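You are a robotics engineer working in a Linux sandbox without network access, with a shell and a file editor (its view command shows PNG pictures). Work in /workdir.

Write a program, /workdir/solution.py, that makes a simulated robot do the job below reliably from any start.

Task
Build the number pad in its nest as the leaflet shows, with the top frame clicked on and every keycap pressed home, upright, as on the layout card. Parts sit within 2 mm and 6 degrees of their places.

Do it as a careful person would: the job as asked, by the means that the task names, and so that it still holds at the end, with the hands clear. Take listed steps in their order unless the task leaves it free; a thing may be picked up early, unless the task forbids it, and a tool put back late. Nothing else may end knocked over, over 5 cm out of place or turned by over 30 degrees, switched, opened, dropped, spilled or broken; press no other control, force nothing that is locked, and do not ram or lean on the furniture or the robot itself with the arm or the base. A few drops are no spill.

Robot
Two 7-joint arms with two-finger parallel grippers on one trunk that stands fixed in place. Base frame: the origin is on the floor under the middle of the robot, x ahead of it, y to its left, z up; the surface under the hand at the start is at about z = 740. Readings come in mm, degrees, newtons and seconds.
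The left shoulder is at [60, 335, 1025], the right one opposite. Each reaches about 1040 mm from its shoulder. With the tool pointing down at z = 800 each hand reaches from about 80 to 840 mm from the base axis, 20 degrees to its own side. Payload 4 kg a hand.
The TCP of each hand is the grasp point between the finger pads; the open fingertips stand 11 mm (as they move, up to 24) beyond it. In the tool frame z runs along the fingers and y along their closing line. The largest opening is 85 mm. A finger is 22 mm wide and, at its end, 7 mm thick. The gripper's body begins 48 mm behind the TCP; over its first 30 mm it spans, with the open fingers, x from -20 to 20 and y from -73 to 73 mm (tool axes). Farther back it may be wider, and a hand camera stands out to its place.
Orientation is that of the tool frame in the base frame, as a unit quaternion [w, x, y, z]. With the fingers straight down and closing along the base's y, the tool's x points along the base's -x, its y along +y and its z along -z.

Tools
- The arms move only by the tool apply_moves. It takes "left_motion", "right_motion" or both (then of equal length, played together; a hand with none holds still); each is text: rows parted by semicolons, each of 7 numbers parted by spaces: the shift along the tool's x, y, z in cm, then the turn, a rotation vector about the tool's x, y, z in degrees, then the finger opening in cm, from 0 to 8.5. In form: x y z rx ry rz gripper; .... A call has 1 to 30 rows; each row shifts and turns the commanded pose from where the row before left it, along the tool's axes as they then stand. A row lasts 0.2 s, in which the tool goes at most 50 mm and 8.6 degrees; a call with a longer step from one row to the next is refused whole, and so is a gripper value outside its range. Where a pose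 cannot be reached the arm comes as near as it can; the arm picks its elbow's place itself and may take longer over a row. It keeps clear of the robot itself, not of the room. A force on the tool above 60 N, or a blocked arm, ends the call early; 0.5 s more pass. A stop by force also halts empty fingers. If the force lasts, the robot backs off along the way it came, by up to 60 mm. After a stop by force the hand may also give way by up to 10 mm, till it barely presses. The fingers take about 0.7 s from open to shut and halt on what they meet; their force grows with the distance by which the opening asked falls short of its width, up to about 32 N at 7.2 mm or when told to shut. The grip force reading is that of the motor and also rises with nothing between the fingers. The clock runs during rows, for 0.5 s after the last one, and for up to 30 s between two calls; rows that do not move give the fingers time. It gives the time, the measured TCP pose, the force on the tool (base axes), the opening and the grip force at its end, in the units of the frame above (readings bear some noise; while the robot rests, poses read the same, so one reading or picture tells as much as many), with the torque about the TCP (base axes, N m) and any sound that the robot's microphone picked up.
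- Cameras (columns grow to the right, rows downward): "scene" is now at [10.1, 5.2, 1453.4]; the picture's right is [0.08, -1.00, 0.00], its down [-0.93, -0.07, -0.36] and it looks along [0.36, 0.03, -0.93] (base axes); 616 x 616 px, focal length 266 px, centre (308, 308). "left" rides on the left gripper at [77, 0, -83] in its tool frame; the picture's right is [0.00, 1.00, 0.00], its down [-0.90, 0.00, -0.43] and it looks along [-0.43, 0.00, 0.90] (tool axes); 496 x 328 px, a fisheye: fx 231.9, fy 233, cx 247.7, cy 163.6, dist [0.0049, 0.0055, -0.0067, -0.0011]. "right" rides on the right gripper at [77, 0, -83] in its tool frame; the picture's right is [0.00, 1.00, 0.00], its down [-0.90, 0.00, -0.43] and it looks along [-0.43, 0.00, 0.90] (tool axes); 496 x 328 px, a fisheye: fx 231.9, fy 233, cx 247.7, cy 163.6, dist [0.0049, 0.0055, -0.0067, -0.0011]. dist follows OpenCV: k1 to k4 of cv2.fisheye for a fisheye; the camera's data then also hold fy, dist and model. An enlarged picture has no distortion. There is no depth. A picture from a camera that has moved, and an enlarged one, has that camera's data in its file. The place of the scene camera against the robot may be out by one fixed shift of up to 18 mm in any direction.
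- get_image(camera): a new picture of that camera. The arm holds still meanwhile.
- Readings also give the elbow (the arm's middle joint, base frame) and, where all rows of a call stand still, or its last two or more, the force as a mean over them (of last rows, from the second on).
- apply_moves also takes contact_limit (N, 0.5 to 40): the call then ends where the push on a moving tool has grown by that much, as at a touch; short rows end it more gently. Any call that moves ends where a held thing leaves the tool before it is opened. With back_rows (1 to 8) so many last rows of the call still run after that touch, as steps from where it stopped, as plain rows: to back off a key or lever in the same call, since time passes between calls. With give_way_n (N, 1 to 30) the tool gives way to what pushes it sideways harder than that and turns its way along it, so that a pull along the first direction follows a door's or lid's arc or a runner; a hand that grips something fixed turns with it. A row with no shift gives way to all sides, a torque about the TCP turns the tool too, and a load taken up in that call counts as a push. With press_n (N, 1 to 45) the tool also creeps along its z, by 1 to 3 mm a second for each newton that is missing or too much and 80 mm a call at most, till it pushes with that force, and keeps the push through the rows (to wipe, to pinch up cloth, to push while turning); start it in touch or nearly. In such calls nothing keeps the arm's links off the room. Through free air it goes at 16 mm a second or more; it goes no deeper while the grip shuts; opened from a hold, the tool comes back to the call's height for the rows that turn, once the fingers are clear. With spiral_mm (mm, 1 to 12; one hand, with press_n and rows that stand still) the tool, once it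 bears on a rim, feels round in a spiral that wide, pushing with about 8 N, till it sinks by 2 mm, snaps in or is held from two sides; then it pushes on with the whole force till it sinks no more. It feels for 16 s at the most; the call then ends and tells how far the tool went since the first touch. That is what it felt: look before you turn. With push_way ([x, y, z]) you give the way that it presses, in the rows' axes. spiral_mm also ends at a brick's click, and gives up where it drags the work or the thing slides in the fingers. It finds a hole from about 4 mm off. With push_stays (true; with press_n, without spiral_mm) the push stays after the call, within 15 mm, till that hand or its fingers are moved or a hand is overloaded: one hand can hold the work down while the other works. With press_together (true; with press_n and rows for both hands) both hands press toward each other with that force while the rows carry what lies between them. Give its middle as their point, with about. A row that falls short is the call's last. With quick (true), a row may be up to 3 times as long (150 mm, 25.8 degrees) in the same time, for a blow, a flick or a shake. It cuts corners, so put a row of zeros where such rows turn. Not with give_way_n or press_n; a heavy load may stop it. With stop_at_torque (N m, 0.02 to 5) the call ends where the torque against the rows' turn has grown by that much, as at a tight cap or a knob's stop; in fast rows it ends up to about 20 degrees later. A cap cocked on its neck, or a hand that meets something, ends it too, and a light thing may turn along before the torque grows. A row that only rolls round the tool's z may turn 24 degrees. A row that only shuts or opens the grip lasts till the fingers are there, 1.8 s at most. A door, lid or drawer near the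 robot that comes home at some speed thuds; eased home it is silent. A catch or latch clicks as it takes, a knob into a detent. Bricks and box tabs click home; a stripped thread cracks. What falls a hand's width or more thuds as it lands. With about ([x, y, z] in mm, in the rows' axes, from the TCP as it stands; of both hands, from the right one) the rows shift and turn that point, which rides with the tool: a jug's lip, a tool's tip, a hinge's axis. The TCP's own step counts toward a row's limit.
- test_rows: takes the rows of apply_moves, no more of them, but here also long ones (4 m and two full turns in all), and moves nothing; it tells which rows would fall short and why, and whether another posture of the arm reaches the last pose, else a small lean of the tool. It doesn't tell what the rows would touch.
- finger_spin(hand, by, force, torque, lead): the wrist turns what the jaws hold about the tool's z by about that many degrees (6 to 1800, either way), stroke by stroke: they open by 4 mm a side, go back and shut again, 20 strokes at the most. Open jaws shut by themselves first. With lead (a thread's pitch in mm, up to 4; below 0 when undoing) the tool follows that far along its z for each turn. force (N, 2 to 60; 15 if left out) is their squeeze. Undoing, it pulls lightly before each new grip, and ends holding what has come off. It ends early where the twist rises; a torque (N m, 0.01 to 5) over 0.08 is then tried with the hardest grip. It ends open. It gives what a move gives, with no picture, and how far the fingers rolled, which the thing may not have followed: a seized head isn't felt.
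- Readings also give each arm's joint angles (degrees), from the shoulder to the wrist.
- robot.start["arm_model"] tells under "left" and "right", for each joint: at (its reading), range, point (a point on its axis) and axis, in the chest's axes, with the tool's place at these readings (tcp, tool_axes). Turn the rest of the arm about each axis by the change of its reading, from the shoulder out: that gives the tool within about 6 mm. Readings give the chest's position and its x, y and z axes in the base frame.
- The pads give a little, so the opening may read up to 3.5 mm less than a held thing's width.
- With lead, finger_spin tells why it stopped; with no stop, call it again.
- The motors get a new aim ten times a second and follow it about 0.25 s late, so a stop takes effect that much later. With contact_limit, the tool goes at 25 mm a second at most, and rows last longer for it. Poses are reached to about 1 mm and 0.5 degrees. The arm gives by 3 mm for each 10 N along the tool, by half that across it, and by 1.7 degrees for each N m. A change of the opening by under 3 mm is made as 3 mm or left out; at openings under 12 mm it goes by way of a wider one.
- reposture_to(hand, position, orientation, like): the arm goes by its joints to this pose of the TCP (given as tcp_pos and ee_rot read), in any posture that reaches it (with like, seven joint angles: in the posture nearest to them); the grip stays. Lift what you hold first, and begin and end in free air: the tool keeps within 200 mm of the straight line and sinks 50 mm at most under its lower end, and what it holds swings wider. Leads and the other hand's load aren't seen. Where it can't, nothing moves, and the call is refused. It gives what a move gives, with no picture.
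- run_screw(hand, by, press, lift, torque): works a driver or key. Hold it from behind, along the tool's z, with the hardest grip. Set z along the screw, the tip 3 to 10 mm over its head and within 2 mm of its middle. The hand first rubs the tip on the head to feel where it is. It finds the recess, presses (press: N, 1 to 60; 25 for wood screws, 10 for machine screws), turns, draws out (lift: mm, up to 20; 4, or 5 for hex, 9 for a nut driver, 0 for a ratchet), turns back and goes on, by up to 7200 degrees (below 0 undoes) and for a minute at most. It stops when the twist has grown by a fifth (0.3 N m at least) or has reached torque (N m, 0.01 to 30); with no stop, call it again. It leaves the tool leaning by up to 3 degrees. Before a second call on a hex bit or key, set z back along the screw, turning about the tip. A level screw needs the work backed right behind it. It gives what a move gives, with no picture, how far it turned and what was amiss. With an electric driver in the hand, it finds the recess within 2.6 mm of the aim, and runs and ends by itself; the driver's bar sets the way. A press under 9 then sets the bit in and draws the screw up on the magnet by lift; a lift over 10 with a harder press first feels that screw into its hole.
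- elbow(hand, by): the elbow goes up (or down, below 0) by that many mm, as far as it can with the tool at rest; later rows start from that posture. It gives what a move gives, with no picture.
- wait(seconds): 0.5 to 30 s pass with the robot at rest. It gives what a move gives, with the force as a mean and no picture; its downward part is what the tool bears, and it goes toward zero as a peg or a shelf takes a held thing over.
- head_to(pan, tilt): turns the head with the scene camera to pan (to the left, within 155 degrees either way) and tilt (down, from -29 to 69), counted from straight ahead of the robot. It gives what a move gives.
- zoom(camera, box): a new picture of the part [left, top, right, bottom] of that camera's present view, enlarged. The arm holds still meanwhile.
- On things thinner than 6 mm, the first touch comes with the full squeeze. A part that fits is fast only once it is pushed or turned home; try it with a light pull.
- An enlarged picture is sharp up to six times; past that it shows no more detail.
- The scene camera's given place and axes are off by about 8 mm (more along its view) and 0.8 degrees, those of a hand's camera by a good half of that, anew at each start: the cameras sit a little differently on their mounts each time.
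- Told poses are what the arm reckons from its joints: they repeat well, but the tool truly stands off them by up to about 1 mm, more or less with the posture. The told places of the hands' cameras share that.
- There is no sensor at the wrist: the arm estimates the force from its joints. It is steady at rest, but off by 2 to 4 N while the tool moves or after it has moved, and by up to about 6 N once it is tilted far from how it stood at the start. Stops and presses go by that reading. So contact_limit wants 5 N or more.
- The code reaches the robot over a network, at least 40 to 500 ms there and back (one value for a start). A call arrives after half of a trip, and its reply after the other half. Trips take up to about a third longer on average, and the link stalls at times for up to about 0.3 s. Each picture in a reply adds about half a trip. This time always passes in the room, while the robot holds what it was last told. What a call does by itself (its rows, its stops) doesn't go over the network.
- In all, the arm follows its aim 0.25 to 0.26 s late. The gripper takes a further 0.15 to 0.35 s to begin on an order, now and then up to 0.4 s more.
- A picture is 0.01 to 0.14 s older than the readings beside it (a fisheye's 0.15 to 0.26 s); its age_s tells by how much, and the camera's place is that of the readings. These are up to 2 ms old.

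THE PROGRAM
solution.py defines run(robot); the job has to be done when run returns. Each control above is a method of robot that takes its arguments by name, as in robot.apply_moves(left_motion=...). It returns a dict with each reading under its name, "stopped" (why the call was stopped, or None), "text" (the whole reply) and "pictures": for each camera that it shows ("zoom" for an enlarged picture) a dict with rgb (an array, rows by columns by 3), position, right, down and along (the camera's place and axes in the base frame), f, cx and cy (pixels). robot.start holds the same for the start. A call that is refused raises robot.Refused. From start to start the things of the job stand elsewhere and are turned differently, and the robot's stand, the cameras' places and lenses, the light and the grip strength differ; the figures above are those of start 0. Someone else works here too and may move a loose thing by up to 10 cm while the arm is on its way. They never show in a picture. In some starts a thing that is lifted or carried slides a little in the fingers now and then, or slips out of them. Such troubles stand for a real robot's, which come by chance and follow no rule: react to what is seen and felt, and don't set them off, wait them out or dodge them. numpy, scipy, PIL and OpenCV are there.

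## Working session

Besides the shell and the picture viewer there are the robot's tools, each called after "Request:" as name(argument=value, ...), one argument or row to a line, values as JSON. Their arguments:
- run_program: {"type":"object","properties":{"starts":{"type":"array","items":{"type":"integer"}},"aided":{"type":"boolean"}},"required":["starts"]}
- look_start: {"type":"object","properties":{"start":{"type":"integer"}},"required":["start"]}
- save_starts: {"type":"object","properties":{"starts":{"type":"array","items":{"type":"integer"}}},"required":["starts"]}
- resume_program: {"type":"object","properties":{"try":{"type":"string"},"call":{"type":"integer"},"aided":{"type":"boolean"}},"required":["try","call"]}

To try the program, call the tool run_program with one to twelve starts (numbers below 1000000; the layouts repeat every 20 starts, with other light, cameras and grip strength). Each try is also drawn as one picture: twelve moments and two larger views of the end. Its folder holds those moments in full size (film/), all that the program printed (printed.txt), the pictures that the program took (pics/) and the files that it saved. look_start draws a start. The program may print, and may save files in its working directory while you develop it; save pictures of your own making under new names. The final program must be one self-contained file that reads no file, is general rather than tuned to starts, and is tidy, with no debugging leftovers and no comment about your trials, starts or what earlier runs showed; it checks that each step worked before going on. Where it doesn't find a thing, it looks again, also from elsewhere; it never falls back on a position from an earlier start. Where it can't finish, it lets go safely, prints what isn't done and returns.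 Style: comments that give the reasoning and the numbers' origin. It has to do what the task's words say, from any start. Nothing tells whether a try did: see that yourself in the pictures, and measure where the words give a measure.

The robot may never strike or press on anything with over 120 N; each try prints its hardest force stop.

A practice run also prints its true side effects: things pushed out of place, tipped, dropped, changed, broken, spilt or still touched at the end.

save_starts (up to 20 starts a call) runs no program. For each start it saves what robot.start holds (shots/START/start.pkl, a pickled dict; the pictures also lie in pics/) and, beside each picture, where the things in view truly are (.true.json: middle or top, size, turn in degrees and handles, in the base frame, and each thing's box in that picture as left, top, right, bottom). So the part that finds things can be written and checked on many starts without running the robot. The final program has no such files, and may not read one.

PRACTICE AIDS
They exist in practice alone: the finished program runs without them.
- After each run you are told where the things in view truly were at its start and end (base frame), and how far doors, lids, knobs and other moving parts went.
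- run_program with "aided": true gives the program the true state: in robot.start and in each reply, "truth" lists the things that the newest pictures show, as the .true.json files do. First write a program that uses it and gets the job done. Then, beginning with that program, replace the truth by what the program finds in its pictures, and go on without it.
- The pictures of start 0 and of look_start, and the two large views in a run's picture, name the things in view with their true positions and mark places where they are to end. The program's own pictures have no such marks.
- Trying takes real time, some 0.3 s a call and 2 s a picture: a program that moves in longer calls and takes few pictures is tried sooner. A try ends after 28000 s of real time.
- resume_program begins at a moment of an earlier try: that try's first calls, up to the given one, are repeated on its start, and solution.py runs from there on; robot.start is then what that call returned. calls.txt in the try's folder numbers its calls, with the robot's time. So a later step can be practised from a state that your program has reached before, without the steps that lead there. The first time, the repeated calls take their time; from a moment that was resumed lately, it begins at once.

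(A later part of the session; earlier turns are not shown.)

```bash
cd /workdir && cat src/00_head.py src/10_geometry.py src/30_vision.py
```

```text
"""Builds the number pad in its nest: membrane, dome sheet, top frame, then the keycaps by rows.

The scene camera finds the parts and reads the keycaps. Each hand camera is calibrated on the
nest and then does the fine work: it measures a part before the grip, measures it again in the
fingers together with its target, and checks it once it is in place.
"""
import re
from collections import Counter, namedtuple
from contextlib import contextmanager, suppress
from functools import cache, partial
from itertools import islice, product
from operator import itemgetter

import cv2
import numpy as np
from scipy.optimize import least_squares
from scipy.spatial.transform import Rotation

TABLE_Z = 740.0      # as the task gives it; each hand measures it again by touch


# ------------------------------------------------------------------ geometry
# Poses are 4 x 4 matrices in the base frame, in mm; angles are in degrees.

def pose(position=(0, 0, 0), rotation=np.eye(3)):
    T = np.eye(4)
    T[:3, :3], T[:3, 3] = rotation, position
    return T


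def turn(axis, angle):
    """Rotation matrix about 'x', 'y' or 'z'."""
    return Rotation.from_euler(axis, angle, degrees=True).as_matrix()


def flat(x, y, z, yaw=0.0):
    return pose((x, y, z), turn('z', yaw))


def nudge(step):
    """The pose of a shift (mm) and a rotation vector (degrees), six numbers."""
    return pose(step[:3], Rotation.from_rotvec(step[3:], degrees=True).as_matrix())


def apply(T, points):
    return np.asarray(points, float) @ T[:3, :3].T + T[:3, 3]


def raised(T, height):
    return pose((0, 0, height)) @ T


def rotvec(R):
    return Rotation.from_matrix(R[:3, :3]).as_rotvec(degrees=True)


def step_of(T):
    """The six numbers that `nudge` makes this pose from."""
    return np.r_[T[:3, 3], rotvec(T)]


def yaw_of(T):
    return float(np.degrees(np.arctan2(T[1, 0], T[0, 0])))


def tilt_of(T):
    return float(np.degrees(np.arccos(np.clip(T[2, 2], -1, 1))))


def wrap(angle, period=360.0):
    return (angle + period / 2) % period - period / 2


def apart(A, B):
    """Horizontal distance between two poses."""
    return float(np.linalg.norm(A[:2, 3] - B[:2, 3]))


# Fingers straight down, closing along y, the hand camera on the -x side.
DOWN = pose(rotation=np.diag([-1.0, 1.0, -1.0]))


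def tip_reach(opening):
    """How far the fingertips stand beyond the TCP: they swing on an arc."""
    return float(np.interp(opening, [0, 18, 30, 45, 57, 70, 85], [23.7, 24, 23.5, 21.8, 19.5, 16.1, 11]))


def tool_at(tips, opening):
    """Tool pose that puts the fingertips at the origin of `tips`, pointing along its -z."""
    return tips @ pose((0, 0, tip_reach(opening))) @ DOWN


# -------------------------------------------------------------------- vision
# Everything is found the same way: the edges of a small model are projected into a
# picture, slid over it for the best match, then fitted to a fraction of a pixel.

# Each edge is looked for in the tint that is higher on its inner side. Only steps in a
# tint count, never its level, so brightness and colour cast hardly matter.
TINTS = {
    'light': lambda r, g, b: (r + g + b) / 3,
    'dark': lambda r, g, b: -(r + g + b) / 3,
    'white': lambda r, g, b: np.minimum(r, np.minimum(g, b)),
    'red': lambda r, g, b: r - np.maximum(g, b),
    'green': lambda r, g, b: g - np.maximum(r, b),
    'blue': lambda r, g, b: b,
    'not red': lambda r, g, b: np.maximum(g, b) - r,
}
# Steps alone would let white on the teal mat pass for red, so a part must also show its own
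# colour. These tests are ratios, with room for the cameras' casts; the orange nest fails them all.
COLOURS = {
    'white': lambda r, g, b: np.maximum(r, np.maximum(g, b)) < 1.3 * np.minimum(r, np.minimum(g, b)),
    'red': lambda r, g, b: (r > 1.5 * b) & (r * b > 1.7 * g * g),
    'green': lambda r, g, b: g > 1.2 * np.maximum(r, b),
    'blue': lambda r, g, b: (b > 1.04 * np.maximum(r, g)) & (r > 0.53 * b),      # paler than the carrier
}
FAINTEST_EDGE = 2.0      # grey levels a pixel; the cameras' grain stays under this


def sample(image, pixels):
    pixels = pixels.astype(np.float32)
    return cv2.remap(image, pixels[..., 0], pixels[..., 1], cv2.INTER_LINEAR, borderMode=cv2.BORDER_CONSTANT)


def camera_pose(data):
    return pose(data['position'], np.array([data['right'], data['down'], data['along']]).T)


class Picture:
    """An undistorted picture with its camera, and a mask of what isn't hidden in it."""

    def __init__(self, data, correction=np.eye(4)):
        self.rgb = data['rgb'].astype(np.float32)
        self.camera = correction @ camera_pose(data)
        self.f, self.centre = data['f'], np.array([data['cx'], data['cy']]) - 0.5
        self.clear = np.pad(np.ones(np.array(self.rgb.shape[:2]) - 8, np.uint8), 4)
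        self.tints = {}

    def project(self, points):
        p = (points - self.camera[:3, 3]) @ self.camera[:3, :3]
        return self.centre + self.f * p[..., :2] / np.maximum(p[..., 2:], 1.0)

    def onto(self, pixels, z):
        """Where the rays through these pixels meet the level z."""
        xy = (np.asarray(pixels, float) - self.centre) / self.f
        rays = np.concatenate([xy, np.ones_like(xy[..., :1])], -1) @ self.camera[:3, :3].T
        return self.camera[:3, 3] + rays * (z - self.camera[2, 3]) / rays[..., 2:]

    def scale(self, point):
        """Pixels a millimetre at that point."""
        return self.f / np.linalg.norm(point - self.camera[:3, 3])

    def tint(self, name):
        if name not in self.tints:
            self.tints[name] = TINTS[name](*cv2.split(cv2.GaussianBlur(self.rgb, (0, 0), 0.9)))
        return self.tints[name]

    def shows(self, colour, pixels):
        """Which of these pixels have that colour."""
        return COLOURS[colour](*cv2.split(sample(cv2.GaussianBlur(self.rgb, (0, 0), 0.9), pixels)))

    def hide(self, corners):
        """Mask the convex thing with these corners."""
        cv2.fillConvexPoly(self.clear, cv2.convexHull(self.project(corners).astype(np.int32)), 0)

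    def grid(self, T, half, step):
        """Pixels of a square grid on the xy plane of T: rows along its x, columns along its y."""
        ticks = np.arange(-half, half + step / 2, step)
        x, y = np.meshgrid(ticks, ticks, indexing='ij')
        return self.project(apply(T, np.stack([x, y, 0 * x], -1)))


def rectangle(length, width, z, x=0.0, y=0.0):
    """Corners, clockwise as seen from above."""
    return np.array([(x + a * length / 2, y + b * width / 2, z) for a, b in ((1, 1), (1, -1), (-1, -1), (-1, 1))])


def block(length, width, bottom, top, x=0.0, y=0.0):
    return np.vstack([rectangle(length, width, bottom, x, y), rectangle(length, width, top, x, y)])


def disc(diameter, z, x, y):
    angles = np.radians(np.arange(0, -360, -30))
    return np.c_[x + diameter / 2 * np.cos(angles), y + diameter / 2 * np.sin(angles), np.full(12, z)]


def round_about(ring, spacing):
    """Evenly spaced points on a closed polygon, and its direction at each."""
    sides = np.roll(ring, -1, 0) - ring
    lengths = np.linalg.norm(sides, axis=1)
    ends = np.cumsum(lengths)
    count = max(4, round(ends[-1] / spacing))
    way = (np.arange(count) + 0.5) * ends[-1] / count
    side = np.searchsorted(ends, way)
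    directions = sides[side] / lengths[side, None]
    return ring[side] + directions * (way - ends[side] + lengths[side])[:, None], directions


class Shape:
    """Convex solids, seen by their outlines, and flat marks on top; each has its tint."""

    def __init__(self, spacing, solids=(), marks=()):
        self.spacing, self.solids = spacing, solids
        self.marks = [(tint, *np.hstack([round_about(ring, spacing / 2) for ring in rings])) for tint, rings in marks]

    def edges(self, picture, T):
        """A list of (tint, points, their pixels, outward normals in the picture)."""
        found, outlines = list(self.marks), []
        for tint, corners in self.solids:
            pixels = picture.project(apply(T, corners)).astype(np.float32)
            hull = cv2.convexHull(pixels, returnPoints=False)[:, 0]
            outlines.append((tint, corners[hull], pixels[hull]))
        for tint, ring, _ in outlines:
            points, directions = round_about(ring, self.spacing)
            pixels = picture.project(apply(T, points))
            keep = np.ones(len(points), bool)
            for other_tint, other_ring, hull in outlines:
                if other_tint == tint and other_ring is not ring:
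                    # Solids of one tint merge: no edge shows where they overlap.
                    sides, offsets = np.roll(hull, -1, 0) - hull, pixels[:, None] - hull
                    keep &= (sides[:, 0] * offsets[..., 1] < sides[:, 1] * offsets[..., 0]).any(1)
            found.append((tint, points[keep], directions[keep]))
        edges = []
        for tint, points, directions in found:
            if len(points):
                pixels = picture.project(apply(T, points))
                along = picture.project(apply(T, points + 0.1 * directions)) - pixels
                edges.append((tint, points, pixels, along[:, ::-1] * [1, -1] / np.linalg.norm(along, axis=1)[:, None]))
        return edges


def search(picture, shape, poses, reach, step):
    """Slide each pose up to `reach` along x and y; returns (score 0..1, pose), best first.

    The work is done on a level plan of the picture, where sliding is a shift of an array.
    """
    centre = poses[0][:3, 3]
    edges = [shape.edges(picture, T) for T in poses]
    plans = [[(tint, picture.onto(pixels, centre[2]), picture.onto(pixels + normals[:, ::-1] * [-1, 1], centre[2]))
              for tint, _, pixels, normals in e] for e in edges]
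    shifts = round(reach / step)
    cells = shifts + 2 + int(max(np.abs(p - centre).max() for e in plans for _, p, _ in e) / step)
    grid = picture.grid(pose(centre), cells * step, step)
    blur = 0.6 * step * picture.scale(centre)
    clear = cv2.erode(sample(picture.clear, grid), np.ones((3, 3)))
    slopes, responses, results = {}, {}, []

    def response(tint, sector):
        """How much each cell looks like an edge that faces this one of 16 ways."""
        if tint not in slopes:
            plan = sample(cv2.GaussianBlur(picture.tint(tint), (0, 0), blur), grid)
            dx, dy = np.gradient(plan)
            # Strong edges count no more than fair ones, and edges askew count little.
            slopes[tint] = np.arctan2(-dy, -dx), clear * np.tanh(np.hypot(dx, dy) / (2.5 * FAINTEST_EDGE)) ** 2
        if (tint, sector) not in responses:
            way, strength = slopes[tint]
            facing = np.maximum(np.cos(way - sector * np.pi / 8), 0) ** 6
            responses[tint, sector] = (strength * facing).astype(np.float32)
        return responses[tint, sector]

    for T, plan_edges in zip(poses, plans):
        total, count = np.zeros((2 * shifts + 1,) * 2, np.float32), 0
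        for tint, points, ahead in plan_edges:
            along = ahead - points
            sectors = np.round(np.arctan2(along[:, 0], -along[:, 1]) * 8 / np.pi).astype(int) % 16
            corners = np.round((points - centre)[:, :2] / step).astype(int) + cells - shifts
            for sector, (i, j) in zip(sectors, corners):
                total += response(tint, sector)[i:i + len(total), j:j + len(total)]
            count += len(points)
        best = np.array(np.unravel_index(total.argmax(), total.shape))
        results.append((total.max() / count, pose((*(best - shifts) * step, 0)) @ T))
    return sorted(results, key=lambda result: -result[0])


def match_edges(picture, shape, T, reach):
    """Model points that have an edge within `reach` mm, with that edge's pixel and normal;
    and the number of points that were in sight."""
    span = int(reach * picture.scale(T[:3, 3])) + 2
    offsets = np.arange(-span, span + 1)
    matches, in_sight = [], 0
    for tint, points, pixels, normals in shape.edges(picture, T):
        lines = pixels[:, None] + offsets[:, None] * normals[:, None]
        profile = sample(picture.tint(tint), lines)
        fall = (profile[:, :-2] - profile[:, 2:]) / 2
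        before, peak, after = fall[:, :-2], fall[:, 1:-1], fall[:, 2:]
        # Of several edges the strongest wins, with a lean toward the nearest.
        merit = peak * (peak >= before) * (peak > after) / (1 + (offsets[2:-2] / span) ** 2)
        row, k = np.arange(len(points)), merit.argmax(1)
        before, peak, after = before[row, k], peak[row, k], after[row, k]
        offset = offsets[2:-2][k] + (after - before) / np.maximum(2 * (2 * peak - before - after), 1e-3)
        seen = sample(picture.clear, lines).all(1)
        good = seen & (merit[row, k] > FAINTEST_EDGE)
        matches.append(np.c_[points, pixels + offset[:, None] * normals, normals][good])
        in_sight += seen.sum()
    return np.vstack(matches), in_sight


def fit(picture, shape, T, doubt, reaches=(2.0, 1.0, 0.6), prior=None, axes=np.eye(3)):
    """Fit the pose to the picture's edges; returns it and the share of edges in sight that agree.

    `doubt` tells how far it may lie from `prior`: mm along and degrees about the three `axes`.
    """
    prior = T if prior is None else prior
    doubt = np.array(doubt, float) + 1e-4
    x = np.r_[(T - prior)[:3, 3] @ axes, rotvec(T[:3, :3] @ prior[:3, :3].T) @ axes]
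    scale = picture.scale(T[:3, 3])

    def moved(x):
        return pose(prior[:3, 3] + axes @ x[:3], axes @ nudge(x)[:3, :3] @ axes.T @ prior[:3, :3])

    def misses(x):
        return ((picture.project(apply(moved(x), matches[:, :3])) - matches[:, 3:5]) * matches[:, 5:]).sum(1) / scale

    for reach in reaches:
        matches, in_sight = match_edges(picture, shape, moved(x), reach)
        if len(matches) < 12:
            return moved(x), 0.0
        for _ in range(4):
            miss = misses(x)
            J = np.array([(misses(x + d) - miss) / 0.01 for d in 0.01 * np.eye(6)]).T
            # Stray edges fade out. Neighbouring points share their errors, so all of them
            # together count as some 25 readings good to half a pixel.
            weights = 25 / len(miss) * (2 * scale) ** 2 / (1 + (miss / (reach / 3)) ** 2) ** 2
            x = x - np.linalg.solve(J.T * weights @ J + np.diag(doubt ** -2), J.T * weights @ miss + x / doubt ** 2)
    return moved(x), float(np.sum(np.abs(misses(x)) < 0.2 + 0.6 / scale) / in_sight)
```

```bash
cd /workdir && cat src/40_parts.py src/50_robot.py
```

```text
# --------------------------------------------------------------------- parts
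# Sizes are measured in the hand cameras' pictures. In each part's frame x points to the end
# with the pins, which is the top of the keypad, and z up.

# Keys as printed on the layout card, in the leaflet's order: row by row from the pins' end.
KEYS = ['7', '8', '9', '4', '5', '6', '1', '2', '3', '0', 'DEL', 'ENT']
HOLES = {name: (21.0 - 19 * (i // 3), 19.0 - 19 * (i % 3)) for i, name in enumerate(KEYS)}

# Heights over the table: the nest's plate, the case's floor, rim and pins, the finished pad's
# frame and keys, and the pedestals of the parts rest.
PLATE, FLOOR, RIM, PINS, FRAME_TOP, KEY_TOP, PEDESTAL = 8.0, 15.0, 21.7, 28.0, 30.0, 41.0, 17.0

# The nest's frame lies on the table under the plate. The plate is 140 x 120 with bevelled edges.
PLATE_SOLID = ('red', block(139.2, 119.2, 0, PLATE))
NEST = Shape(4, [PLATE_SOLID])
CONTACTS = Shape(2, marks=[('light', [rectangle(9.5, 1.7, FLOOR, 40.8, 3.05 * i) for i in range(-3, 4)])])
BOLT_TABS = [block(26, 26, 0, 12, 0, y) for y in (-71, 71)]

# A layer's frame lies in the middle of its underside. `squeeze` is how far the opening asked
# falls short of its width. `tips` is the fingertips' height over the underside, as meant and at the most.
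Layer = namedtuple('Layer', 'name colour shape body width squeeze tips seat')
SHEET, FRAME = block(94, 57, 0, 1), block(100, 63, 0, 9)
MEMBRANE = Layer('green membrane', 'green', Shape(3, [('green', SHEET)], [
    ('white', [disc(6.3, 1, *hole) for hole in HOLES.values()]),
    ('dark', [disc(6, 1, 39.1, y) for y in (-19, 19)])]), SHEET, 57, 2.5, (-3.5, -1.5), FLOOR)
DOME_SHEET = Layer('blue dome sheet', 'blue', Shape(3, [('blue', SHEET)], [
    ('dark', [disc(6, 1, 39.1, y) for y in (-19, 19)])]), SHEET, 57, 2.5, (-3.5, -1.5), FLOOR + 1)
TOP_FRAME = Layer('top frame', None, Shape(3, marks=[
    ('dark', [rectangle(8.2, 8.2, 9, *hole) for hole in HOLES.values()] + [disc(5.7, 9, 39.5, y) for y in (-19, 19)]),
    ('green', [disc(4.8, 9, 40.8, 0)])]), FRAME, 63, 8, (2, 6.5), FRAME_TOP - 9)
LAYERS = [MEMBRANE, DOME_SHEET, TOP_FRAME]
# How a layer may lie, as (level, roll, pitch): mostly flat and as high as the pedestals and the case's
# floor; else flat at another level; else it leans on something, with no corner far under the table.
LAYER_RESTS = [[(PEDESTAL, 0, 0)], [(level, 0, 0) for level in (24, 8, 0)],
               [(level, roll, pitch) for level in (PEDESTAL, 26, 8) for roll in (-26, -12, 0, 12, 26)
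                for pitch in range(-24, 25, 6) if 0.5 * abs(roll) + 0.8 * abs(pitch) < level + 6]]

# A keycap's frame lies in the middle of its top: a tapered body on a square stem.
CAP_HEIGHT = 17.5
CAP_BODY = np.vstack([rectangle(15.15, 15.15, 0), rectangle(17.85, 17.85, -10.1)])
CAP_STEM = block(7, 7, -CAP_HEIGHT, -10.1)
CAP_CORNERS = np.vstack([CAP_BODY, CAP_STEM])
CAP_MIDDLE = np.array([0, 0, -5.2])
# It rests on its stem, on the edges of stem and skirt, on a side, or on its top.
UPRIGHT, LEANING, ON_SIDE, ON_TOP = 0, 48, 97, 180
CAP_TINTS = {name: {'DEL': 'red', 'ENT': 'green'}.get(name, 'white') for name in KEYS}
INK_TINTS = {'white': 'dark', 'red': 'white', 'green': 'white'}

# Outlines of the legends as right,up in tenths of a mm from the top's middle. All are underlined.
LEGENDS = {
    '0': '-6,-31 -17,-27 -26,-16 -29,-6 -30,19 -26,43 -19,52 -7,58 4,58 16,54 22,47 28,30 29,5 26,-12 20,-22 '
         '9,-30 / 11,-11 14,20 10,38 4,45 -2,46 -7,44 -13,35 -15,6 -10,-15 -5,-18 3,-19',
    '1': '-25,-32 -28,-28 -26,-20 -11,-20 -5,-16 -6,40 -10,42 -24,33 -27,36 -26,44 -7,57 7,58 11,55 11,-15 14,-19 '
         '30,-20 32,-24 31,-31',
    '2': '-30,-30 -31,-20 -26,-11 10,24 13,31 11,41 3,46 -8,44 -14,34 -28,35 -27,44 -19,54 -8,58 3,59 16,56 26,48 '
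         '29,32 26,21 -7,-10 -10,-16 29,-18 29,-31',
    '3': '-7,-31 -20,-27 -26,-22 -31,-11 -29,-7 -20,-6 -10,-16 1,-19 8,-17 13,-10 14,-2 8,5 -6,8 -10,11 -7,20 '
         '3,21 9,26 11,31 10,40 2,45 -6,45 -18,35 -27,35 -30,39 -22,52 -6,58 6,58 18,53 24,47 27,39 25,25 15,14 '
         '28,3 30,-3 28,-16 21,-26 4,-31',
    '4': '7,-29 7,-18 3,-13 -28,-13 -35,-9 -34,0 2,56 8,58 19,58 22,55 22,5 25,0 33,-2 35,-5 33,-12 23,-15 22,-29 '
         '18,-32 / -1,-1 6,2 7,33 5,36 0,34 -19,3 -17,0',
    '5': '0,-31 -13,-30 -25,-24 -30,-16 -29,-10 -18,-9 -7,-18 3,-18 10,-14 15,-5 12,8 3,16 -6,15 -16,10 -26,10 '
         '-29,13 -28,52 -24,58 22,59 25,55 23,48 -6,47 -13,42 -14,30 -11,26 7,28 15,26 26,18 29,11 29,-13 24,-21 '
         '15,-28',
    '6': '-7,-31 -18,-26 -28,-13 -31,0 -31,26 -26,42 -18,52 -3,58 14,56 22,50 26,42 25,39 14,37 6,44 -3,45 -10,39 '
         '-14,31 -15,21 -13,18 -2,24 14,24 24,17 29,8 30,-5 26,-18 18,-27 7,-32 / 12,-11 13,3 7,12 -3,13 -12,7 '
         '-14,-4 -6,-18 2,-19',
    '7': '-17,-23 -11,0 13,43 -29,45 -31,56 -28,58 29,58 30,44 8,6 2,-12 0,-30 -2,-32 -16,-32',
    '8': '-10,-31 -21,-27 -28,-19 -31,-11 -29,5 -18,15 -29,29 -28,43 -22,52 -10,57 15,55 23,50 28,40 26,27 16,15 '
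         '29,2 29,-15 20,-27 7,-31 / 11,29 11,40 5,46 -6,47 -13,38 -12,27 -4,20 4,21 / 13,-13 13,2 6,9 -6,9 -14,1 '
         '-15,-11 -8,-20 4,-21',
    '9': '-12,-31 -20,-27 -28,-14 -17,-10 -9,-17 2,-18 11,-8 12,6 9,7 -3,2 -17,3 -28,14 -31,27 -27,47 -20,55 '
         '-8,58 8,58 16,53 25,41 29,27 28,1 24,-14 12,-28 -2,-31 / 5,14 11,21 12,34 4,44 -5,46 -14,38 -15,24 '
         '-9,15 -1,12',
    'DEL': '-40,-9 -60,-7 -59,34 -38,35 -24,27 -21,8 -29,-5 / -31,7 -31,18 -37,26 -48,28 -51,24 -51,2 -48,-2 '
           '-40,-2 / -13,-8 -13,34 20,33 18,28 -4,26 -3,18 16,17 19,12 16,10 -3,9 -4,0 20,-2 20,-9 / 30,-8 30,34 '
           '38,33 39,0 59,-2 62,-4 60,-9',
    'ENT': '-60,-7 -59,35 -26,34 -27,28 -50,27 -49,18 -29,17 -27,12 -31,10 -48,10 -51,2 -48,-1 -26,-2 -26,-8 / '
           '40,-7 40,25 27,29 28,35 60,35 63,33 61,28 50,26 47,-8 / 8,-6 -7,19 -9,-7 -17,-7 -16,35 -5,34 11,7 '
           '13,33 20,34 19,-9',
}


def legend_rings(name):
    rings = [np.array([corner.split(',') for corner in ring.split()], float) / 9.95
             for ring in LEGENDS[name].split('/')]
    return [np.c_[ring[:, 1], -ring[:, 0], np.zeros(len(ring))] for ring in rings] + [rectangle(1.1, 6.2, 0, -5.5)]


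@cache
def cap_shape(tint, name=None):
    marks = [(INK_TINTS[tint], legend_rings(name))] if name else []
    return Shape(1.2, [(tint, CAP_BODY), (tint, CAP_STEM)], marks)


@cache
def pad_shape(seated):
    """The pad with these keys in. Their legends take over from the holes and edges that they hide."""
    marks = [('dark', [rectangle(8.2, 8.2, FRAME_TOP, *HOLES[name])]) for name in KEYS if name not in seated]
    marks += [(INK_TINTS[CAP_TINTS[name]], [ring + (*HOLES[name], KEY_TOP) for ring in legend_rings(name)])
              for name in seated]
    return Shape(3, [PLATE_SOLID], marks)


@cache
def legend_image(name):
    """The legend on a grid of 0.25 mm that reaches 6.5 mm from the middle, slightly blurred."""
    fine = np.zeros((265, 265), np.uint8)
    cv2.fillPoly(fine, [np.round(132 + 20 * ring[:, 1::-1]).astype(np.int32) for ring in legend_rings(name)], 255)
    return cv2.GaussianBlur(fine.astype(np.float32), (0, 0), 7)[2::5, 2::5]


def legend_match(picture, T, name, slack=0.75):
    """Correlation of this legend with the top of a cap within `slack` mm of T."""
    top = sample(picture.tint(INK_TINTS[CAP_TINTS[name]]), picture.grid(T, 6.5 + slack, 0.25))
    return float(cv2.matchTemplate(top, legend_image(name), cv2.TM_CCOEFF_NORMED).max())


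def resting(point, R):
    """A cap, turned by R, that rests on the level of `point` with its middle over it."""
    return pose(point - np.r_[(R @ CAP_MIDDLE)[:2], (CAP_CORNERS @ R.T)[:, 2].min()], R)


class Cap(namedtuple('Cap', 'name tint tilt pose score')):
    """A loose keycap as seen. Only an upright one has a name, and its pose then reads upright.
    One that fits no resting pose, as when it leans on something, has no tilt and a rough place."""

    @property
    def middle(self):
        return apply(self.pose, CAP_MIDDLE)

    @property
    def level(self):
        return apply(self.pose, CAP_CORNERS)[:, 2].min()

    def distance(self, point):
        return float(np.linalg.norm(self.middle[:2] - point[:2]))

    def rivals(self, other):
        """Whether the two are accounts of one cap."""
        return self.distance(other.middle) < 14 or self.name is not None and self.name == other.name


def blobs(picture, centre, radius, tint):
    """(pixel, strength 0..1) of the cap-sized patches of this colour within `radius` of `centre`."""
    grid = picture.grid(raised(pose(centre), 12), radius, 1.0)
    plan = np.clip(sample(picture.tint(tint) * picture.clear, grid), 0, 255) * picture.shows(tint, grid)
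    # A cap stands out from its surroundings, which the median gives.
    around = cv2.medianBlur(plan.astype(np.uint8), 51)
    if tint == 'white':
        # It is twice as bright as the picture at large, or more; the grey frame 1.4 times at most.
        excess = np.clip((plan / np.maximum(around, np.median(picture.tint(tint)) + 1) - 1.35) / 0.5, 0, 1)
    else:
        excess = np.clip((plan - around) / 35, 0, 1)
    strength = cv2.GaussianBlur(excess, (0, 0), 5)
    for i, j in np.argwhere((strength == cv2.dilate(strength, np.ones((15, 15)))) & (strength > 0.25)):
        patch = np.s_[max(i - 12, 0):i + 13, max(j - 12, 0):j + 13]
        yield np.tensordot(excess[patch], grid[patch]) / excess[patch].sum(), strength[i, j]


def identify_cap(picture, tint, pixel, level, level_doubt):
    """The best account of the blob at this pixel as a cap at rest. Its size tells its level.

    A sharp outline scores 0.7 to 0.95, and a clear legend adds up to 0.3.
    """
    shape, doubt = cap_shape(tint), [2 + level_doubt, 2 + level_doubt, level_doubt, 0, 0, 6]
    best = Cap(None, tint, None, resting(picture.onto(pixel, level + 11) - [0, 0, 11], np.eye(3)), 0.0)
    for tilt in (UPRIGHT, LEANING, ON_SIDE, ON_TOP):
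        height = 9 if tilt > LEANING else 12
        point = picture.onto(pixel, level + height) - [0, 0, height]
        yaws = range(0, 360 if tilt in (LEANING, ON_SIDE) else 90, 9)
        score, T = search(picture, shape, [resting(point, turn('z', yaw) @ turn('y', tilt)) for yaw in yaws], 6, 0.6)[0]
        if score < 0.3:
            continue
        T, agreement = fit(picture, shape, T, doubt, (1.5, 0.8, 0.6))
        name, sight = None, picture.camera[:3, 3] - T[:3, 3]
        if T[:3, 2] @ sight > 0.45 * np.linalg.norm(sight):
            # The top faces the camera, so a legend has to show on it.
            match, key, quarter = max((legend_match(picture, T @ flat(0, 0, 0, quarter), key), key, quarter)
                                      for key in KEYS if CAP_TINTS[key] == tint for quarter in (0, 90, 180, 270))
            score += 2 * (match - 0.7)
            if tilt == UPRIGHT and match > 0.7:
                name, T = key, fit(picture, cap_shape(tint, key), T @ flat(0, 0, 0, quarter), doubt, (0.6,))[0]
        if (score + agreement) / 2 > best.score:
            best = Cap(name, tint, tilt, T, (score + agreement) / 2)
    return best


def distinct(caps):
    """Of several accounts of one cap, keep the best."""
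    kept = []
    for cap in sorted(caps, key=lambda cap: -cap.score):
        if not any(cap.rivals(other) for other in kept):
            kept.append(cap)
    return kept


# --------------------------------------------------------------------- robot

class Mishap(Exception):
    """A step went wrong in a way that another attempt may mend."""


class Camera:
    """Takes enlarged pictures of a place. `error` is its measured misplacement on its carrier."""

    def __init__(self, robot, name, data, carrier=np.eye(4)):
        self.robot, self.name, self.data = robot, name, data
        self.mount = np.linalg.inv(carrier) @ camera_pose(data)
        self.error = np.eye(4)

    def look(self, point, radius, carrier=np.eye(4)):
        p = apply(np.linalg.inv(carrier @ self.error @ self.mount), point)
        size, aside = np.array(self.data['rgb'].shape[1::-1]), np.hypot(*p[:2]) + 1e-6
        if self.data.get('model') == 'fisheye':
            offset, half = np.arctan2(aside, p[2]), np.arctan(radius / np.linalg.norm(p))
        else:
            offset, half = aside / p[2], radius / p[2]
        # Enlarging more than six times shows no more detail.
        half = int(np.clip(self.data['f'] * half, size.max() / 12, size.min() / 2))
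        middle = np.array([self.data['cx'], self.data['cy']]) + self.data['f'] * offset * p[:2] / aside
        column, row = np.clip(middle, half, size - half).astype(int).tolist()
        reply = self.robot.zoom(camera=self.name, box=[column - half, row - half, column + half, row + half])
        return Picture(reply['pictures']['zoom'], carrier @ self.error @ np.linalg.inv(carrier))


class Arm:
    """One arm: its readings, its camera, a joint model to plan with, and its moves."""

    ROW_MM, ROW_DEG = 48.0, 8.3      # just under the longest row allowed
    JOINT_MARGIN = np.array([8, 8, 8, 2, 8, 5, 10])
    # Joint angles at the parking place, alike for both arms: the elbow is up and a little outward.
    PARKED = [-58, 15, -47, 103, 12, 66, 142]

    def __init__(self, robot, side):
        self.robot, self.side, self.readings = robot, side, robot.start
        self.sign = 1 if side == 'left' else -1
        self.model = {k: np.array(v) for k, v in robot.start['arm_model'][side].items()}
        self.chest = pose(robot.start['chest position'], np.array(robot.start['chest axes']).T)
        self.shoulder = apply(self.chest, self.model['point'][1])
        self.camera = Camera(robot, side, robot.start['pictures'][side], self.tool)
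        self.aim, self.grip = self.tool, min(85.0, self.opening)      # as last commanded
        # Beside the work and above all of it, where the arm hides nothing from the scene camera.
        # Any nearer, the upper arm would stand upright, with two of its joints in line.
        self.parking = flat(400, self.sign * 450, TABLE_Z + 260, self.sign * 45) @ DOWN
        # The nest as this arm reckons it; its z is the table's.
        self.nest = flat(0, 0, TABLE_Z)
        self.holding = False
        self.heard = ''

    @property
    def tool(self):
        w, x, y, z = self.readings[self.side + '_ee_rot']
        return pose(self.readings[self.side + '_tcp_pos'], Rotation.from_quat([x, y, z, w]).as_matrix())

    @property
    def opening(self):
        return self.readings[self.side + '_opening']

    @property
    def squeezes(self):
        """Whether the fingers, at rest and not shut, bear on something. Empty ones read no force."""
        return self.readings[self.side + '_finger_force'] > 1.5

    @property
    def joints(self):
        return np.array(self.readings[self.side + '_joint angles'], float)

    @property
    def table(self):
        return self.nest[2, 3]

    def look(self, point, radius):
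        """A picture of that place, with the fingers masked."""
        picture = self.camera.look(point, radius, self.tool)
        tip, gap = tip_reach(self.opening), self.opening / 2
        for side in (-1, 1):
            root = rectangle(23, 22, tip - 38, 0, side * (gap + 11))
            picture.hide(apply(self.tool, np.vstack([rectangle(23, 8, tip + 0.5, 0, side * (gap + 4)), root])))
            picture.hide(apply(self.tool, np.vstack([root * [1.5, 1, 1], rectangle(40, 75, -48, 0, side * 37)])))
        return picture

    # Planning

    def forward(self, q):
        """Tool pose, Jacobian (mm and radians) and elbow place at these joint angles."""
        T, points, axes = self.chest, [], []
        spins = Rotation.from_rotvec(self.model['axis'] * (q - self.model['at'])[:, None], degrees=True)
        for point, axis, R in zip(self.model['point'], self.model['axis'], spins.as_matrix()):
            points.append(apply(T, point))
            axes.append(T[:3, :3] @ axis)
            T = T @ pose(point - R @ point, R)
        T = T @ pose(self.model['tcp'], self.model['tool_axes'].T)
        return T, np.hstack([np.cross(axes, T[:3, 3] - np.array(points)), axes]).T, points[3]

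    def between(self, A, B, extra_turns=0, bow=0.0, row_mm=ROW_MM):
        """Poses, a row apart, from A to B. The roll may go the long way round, and the path
        may bow away from the shoulder, near which the elbow cannot fold far enough."""
        relative = Rotation.from_matrix(A[:3, :3].T @ B[:3, :3])
        quat = relative.as_quat()
        roll = wrap(np.degrees(2 * np.arctan2(quat[2], quat[3])))
        lean = rotvec(relative.as_matrix() @ turn('z', -roll))
        roll += 360 * extra_turns
        shift = B[:3, 3] - A[:3, 3]
        outward = (A[:3, 3] + shift / 2 - self.shoulder) * [1, 1, 0]
        outward *= bow / np.linalg.norm(outward)
        rows = max((np.linalg.norm(shift) + np.pi * bow) / row_mm, np.hypot(np.linalg.norm(lean), roll) / self.ROW_DEG)
        # Long moves start and end on a half step, which lets the arm settle sooner.
        steps = np.ones(int(rows) + 1) if rows < 1.5 else np.r_[0.5, np.ones(int(rows)), 0.5]
        return [pose(A[:3, 3] + s * shift + np.sin(np.pi * s) * outward,
                     A[:3, :3] @ nudge(np.r_[0, 0, 0, s * lean])[:3, :3] @ turn('z', s * roll))
                for s in np.cumsum(steps) / steps.sum()]

    def follow(self, q, path):
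        """Joint angles after the path, or None if it nears a joint's end or drops the elbow."""
        low, high = (self.model['range'] + self.JOINT_MARGIN[:, None] * [1, -1]).T
        low, high = np.minimum(low, q), np.maximum(high, q)
        weight = np.array([1, 1, 1, 300, 300, 300.0])
        for goal in path:
            for _ in range(8):
                T, J, elbow = self.forward(q)
                miss = weight * np.r_[goal[:3, 3] - T[:3, 3], np.radians(rotvec(goal[:3, :3] @ T[:3, :3].T))]
                if np.linalg.norm(miss) < 1:
                    break
                J = J * weight[:, None]
                q = np.clip(q + np.degrees(J.T @ np.linalg.solve(J @ J.T + 100 * np.eye(6), miss)), low, high)
            else:
                return None
            if elbow[2] < TABLE_Z + 250:
                return None
        return q

    def route(self, q, A, B, row_mm=ROW_MM):
        """(poses, joint angles at the end) of the shortest way from A to B, or None."""
        for bow in (0, 90) if apart(A, B) > 100 else (0,):
            for path in sorted((self.between(A, B, turns, bow, row_mm) for turns in (0, -1, 1)), key=len)[:2]:
                end = self.follow(q, path[1::2] + path[-1:])
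                if end is not None:
                    return path, end
        return None

    def effort(self, poses):
        """Rows needed to pass through these poses in turn; infinite if the arm cannot."""
        q, here, rows = self.joints, self.tool, 0
        for goal in poses:
            # Far over the middle, the wrist would come within 200 mm of the other, parked hand.
            over = -self.sign * apply(goal, (0, 0, -200))[1]
            way = self.route(q, here, goal) if over < 230 else None
            if way is None:
                return np.inf
            q, here, rows = way[1], goal, rows + len(way[0])
            # A nearly straight arm has little left for corrections.
            rows += max(0.0, 35 - q[3]) + max(0.0, over - 130) / 3
            # Near the trunk the arm swerves by itself, into postures that this model doesn't foresee.
            rows += 2 * max(0.0, 190 - np.hypot(*self.forward(q)[2][:2]))
        return rows

    # Moving

    def move(self, goal=None, grip=None, row_mm=ROW_MM, still=0, **options):
        """Go to `goal`, then stand for `still` rows. Returns whether a touch ended the move."""
        self.grip = self.grip if grip is None else grip
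        path = []
        if goal is not None:
            way = self.route(self.joints, self.aim, goal, row_mm)
            path = way[0] if way else self.between(self.aim, goal, row_mm=row_mm)
        steps = [step_of(np.linalg.inv(A) @ B) for A, B in zip([self.aim] + path, path)] + [np.zeros(6)] * still
        rows = [' '.join('%.4f' % v for v in (*step[:3] / 10, *step[3:], self.grip / 10)) for step in steps]
        for first in range(0, len(rows), 30):
            motion = {self.side + '_motion': ';'.join(rows[first:first + 30])}
            self.readings = self.robot.apply_moves(**motion, **options)
            self.heard += ' '.join(re.findall(r'heard:.*', self.readings['text']))
            if stop := self.readings['stopped']:
                break
        # Rows count from the commanded pose, which isn't told. Each move misses it by some 0.4 mm
        # at random, so a small miss says little about it; one of 2 mm or degrees is taken in full.
        if stop or 'press_n' in options:
            self.aim = self.tool
        elif goal is not None:
            miss = step_of(np.linalg.inv(goal) @ self.tool)
            self.aim = goal @ nudge(miss * np.clip(np.abs(miss) / 2, 0.25, 1))
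        if stop and 'left the tool' in stop:
            # The move goes on; the caller then feels whether anything is still held.
            return self.move(goal, None, row_mm, still, **options)
        if stop and not options:
            raise Mishap(stop)
        return bool(stop)

    def go(self, goal, **options):
        """Move through free air and make sure that the tool arrives."""
        for _ in range(3):
            self.move(goal, **options)
            if np.abs(step_of(np.linalg.inv(goal) @ self.tool)).max() < 2.5:
                return
        raise Mishap('the %s arm fell short' % self.side)

    def lower(self, goal, row_mm=3.0):
        """Move slowly, ending at a touch. Returns how far above `goal` the tool stands."""
        self.move(goal, row_mm=row_mm, contact_limit=6)
        return self.tool[2, 3] - goal[2, 3]

    def set_grip(self, opening, holding=False, still=1):
        self.holding = holding
        self.move(grip=opening, still=still)

    def above(self, T):
        """T raised to the height at which fingers and load pass over the finished pad."""
        return raised(T, max(0.0, self.table + 86 - T[2, 3]))

    def rise(self, **options):
        if self.tool[2, 3] < self.table + 80:
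            self.move(self.above(self.aim), **options)

    def travel(self, goal, **options):
        """Up, across and down to `goal`."""
        if apart(self.tool, goal) > 10:
            self.rise()
            if self.route(self.joints, self.tool, self.above(goal)) is None:
                raise Mishap('the %s arm has no way there' % self.side)
            if goal[2, 3] < self.table + 80:
                self.move(self.above(goal))
        self.go(goal, **options)

    def park(self):
        """The elbow starts anywhere and drifts over many moves; far inward it hampers the wrist."""
        if np.linalg.norm((self.tool - self.parking)[:3, 3]) > 10:
            self.rise()
            if self.route(self.joints, self.tool, self.parking):
                self.move(self.parking)
        if apart(self.tool, self.parking) > 10 or np.abs(self.joints - self.PARKED).max() > 55:
            self.reset_posture()

    def reset_posture(self):
        """Park by the joints. If that is refused, the arm works on as it stands."""
        self.move(raised(self.tool, self.parking[2, 3] - self.tool[2, 3]))
        x, y, z, w = Rotation.from_matrix(self.parking[:3, :3]).as_quat().tolist()
        with suppress(self.robot.Refused):
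            self.readings = self.robot.reposture_to(hand=self.side, position=self.parking[:3, 3].tolist(),
                                                    orientation=[w, x, y, z], like=self.PARKED)
        self.aim = self.tool
```

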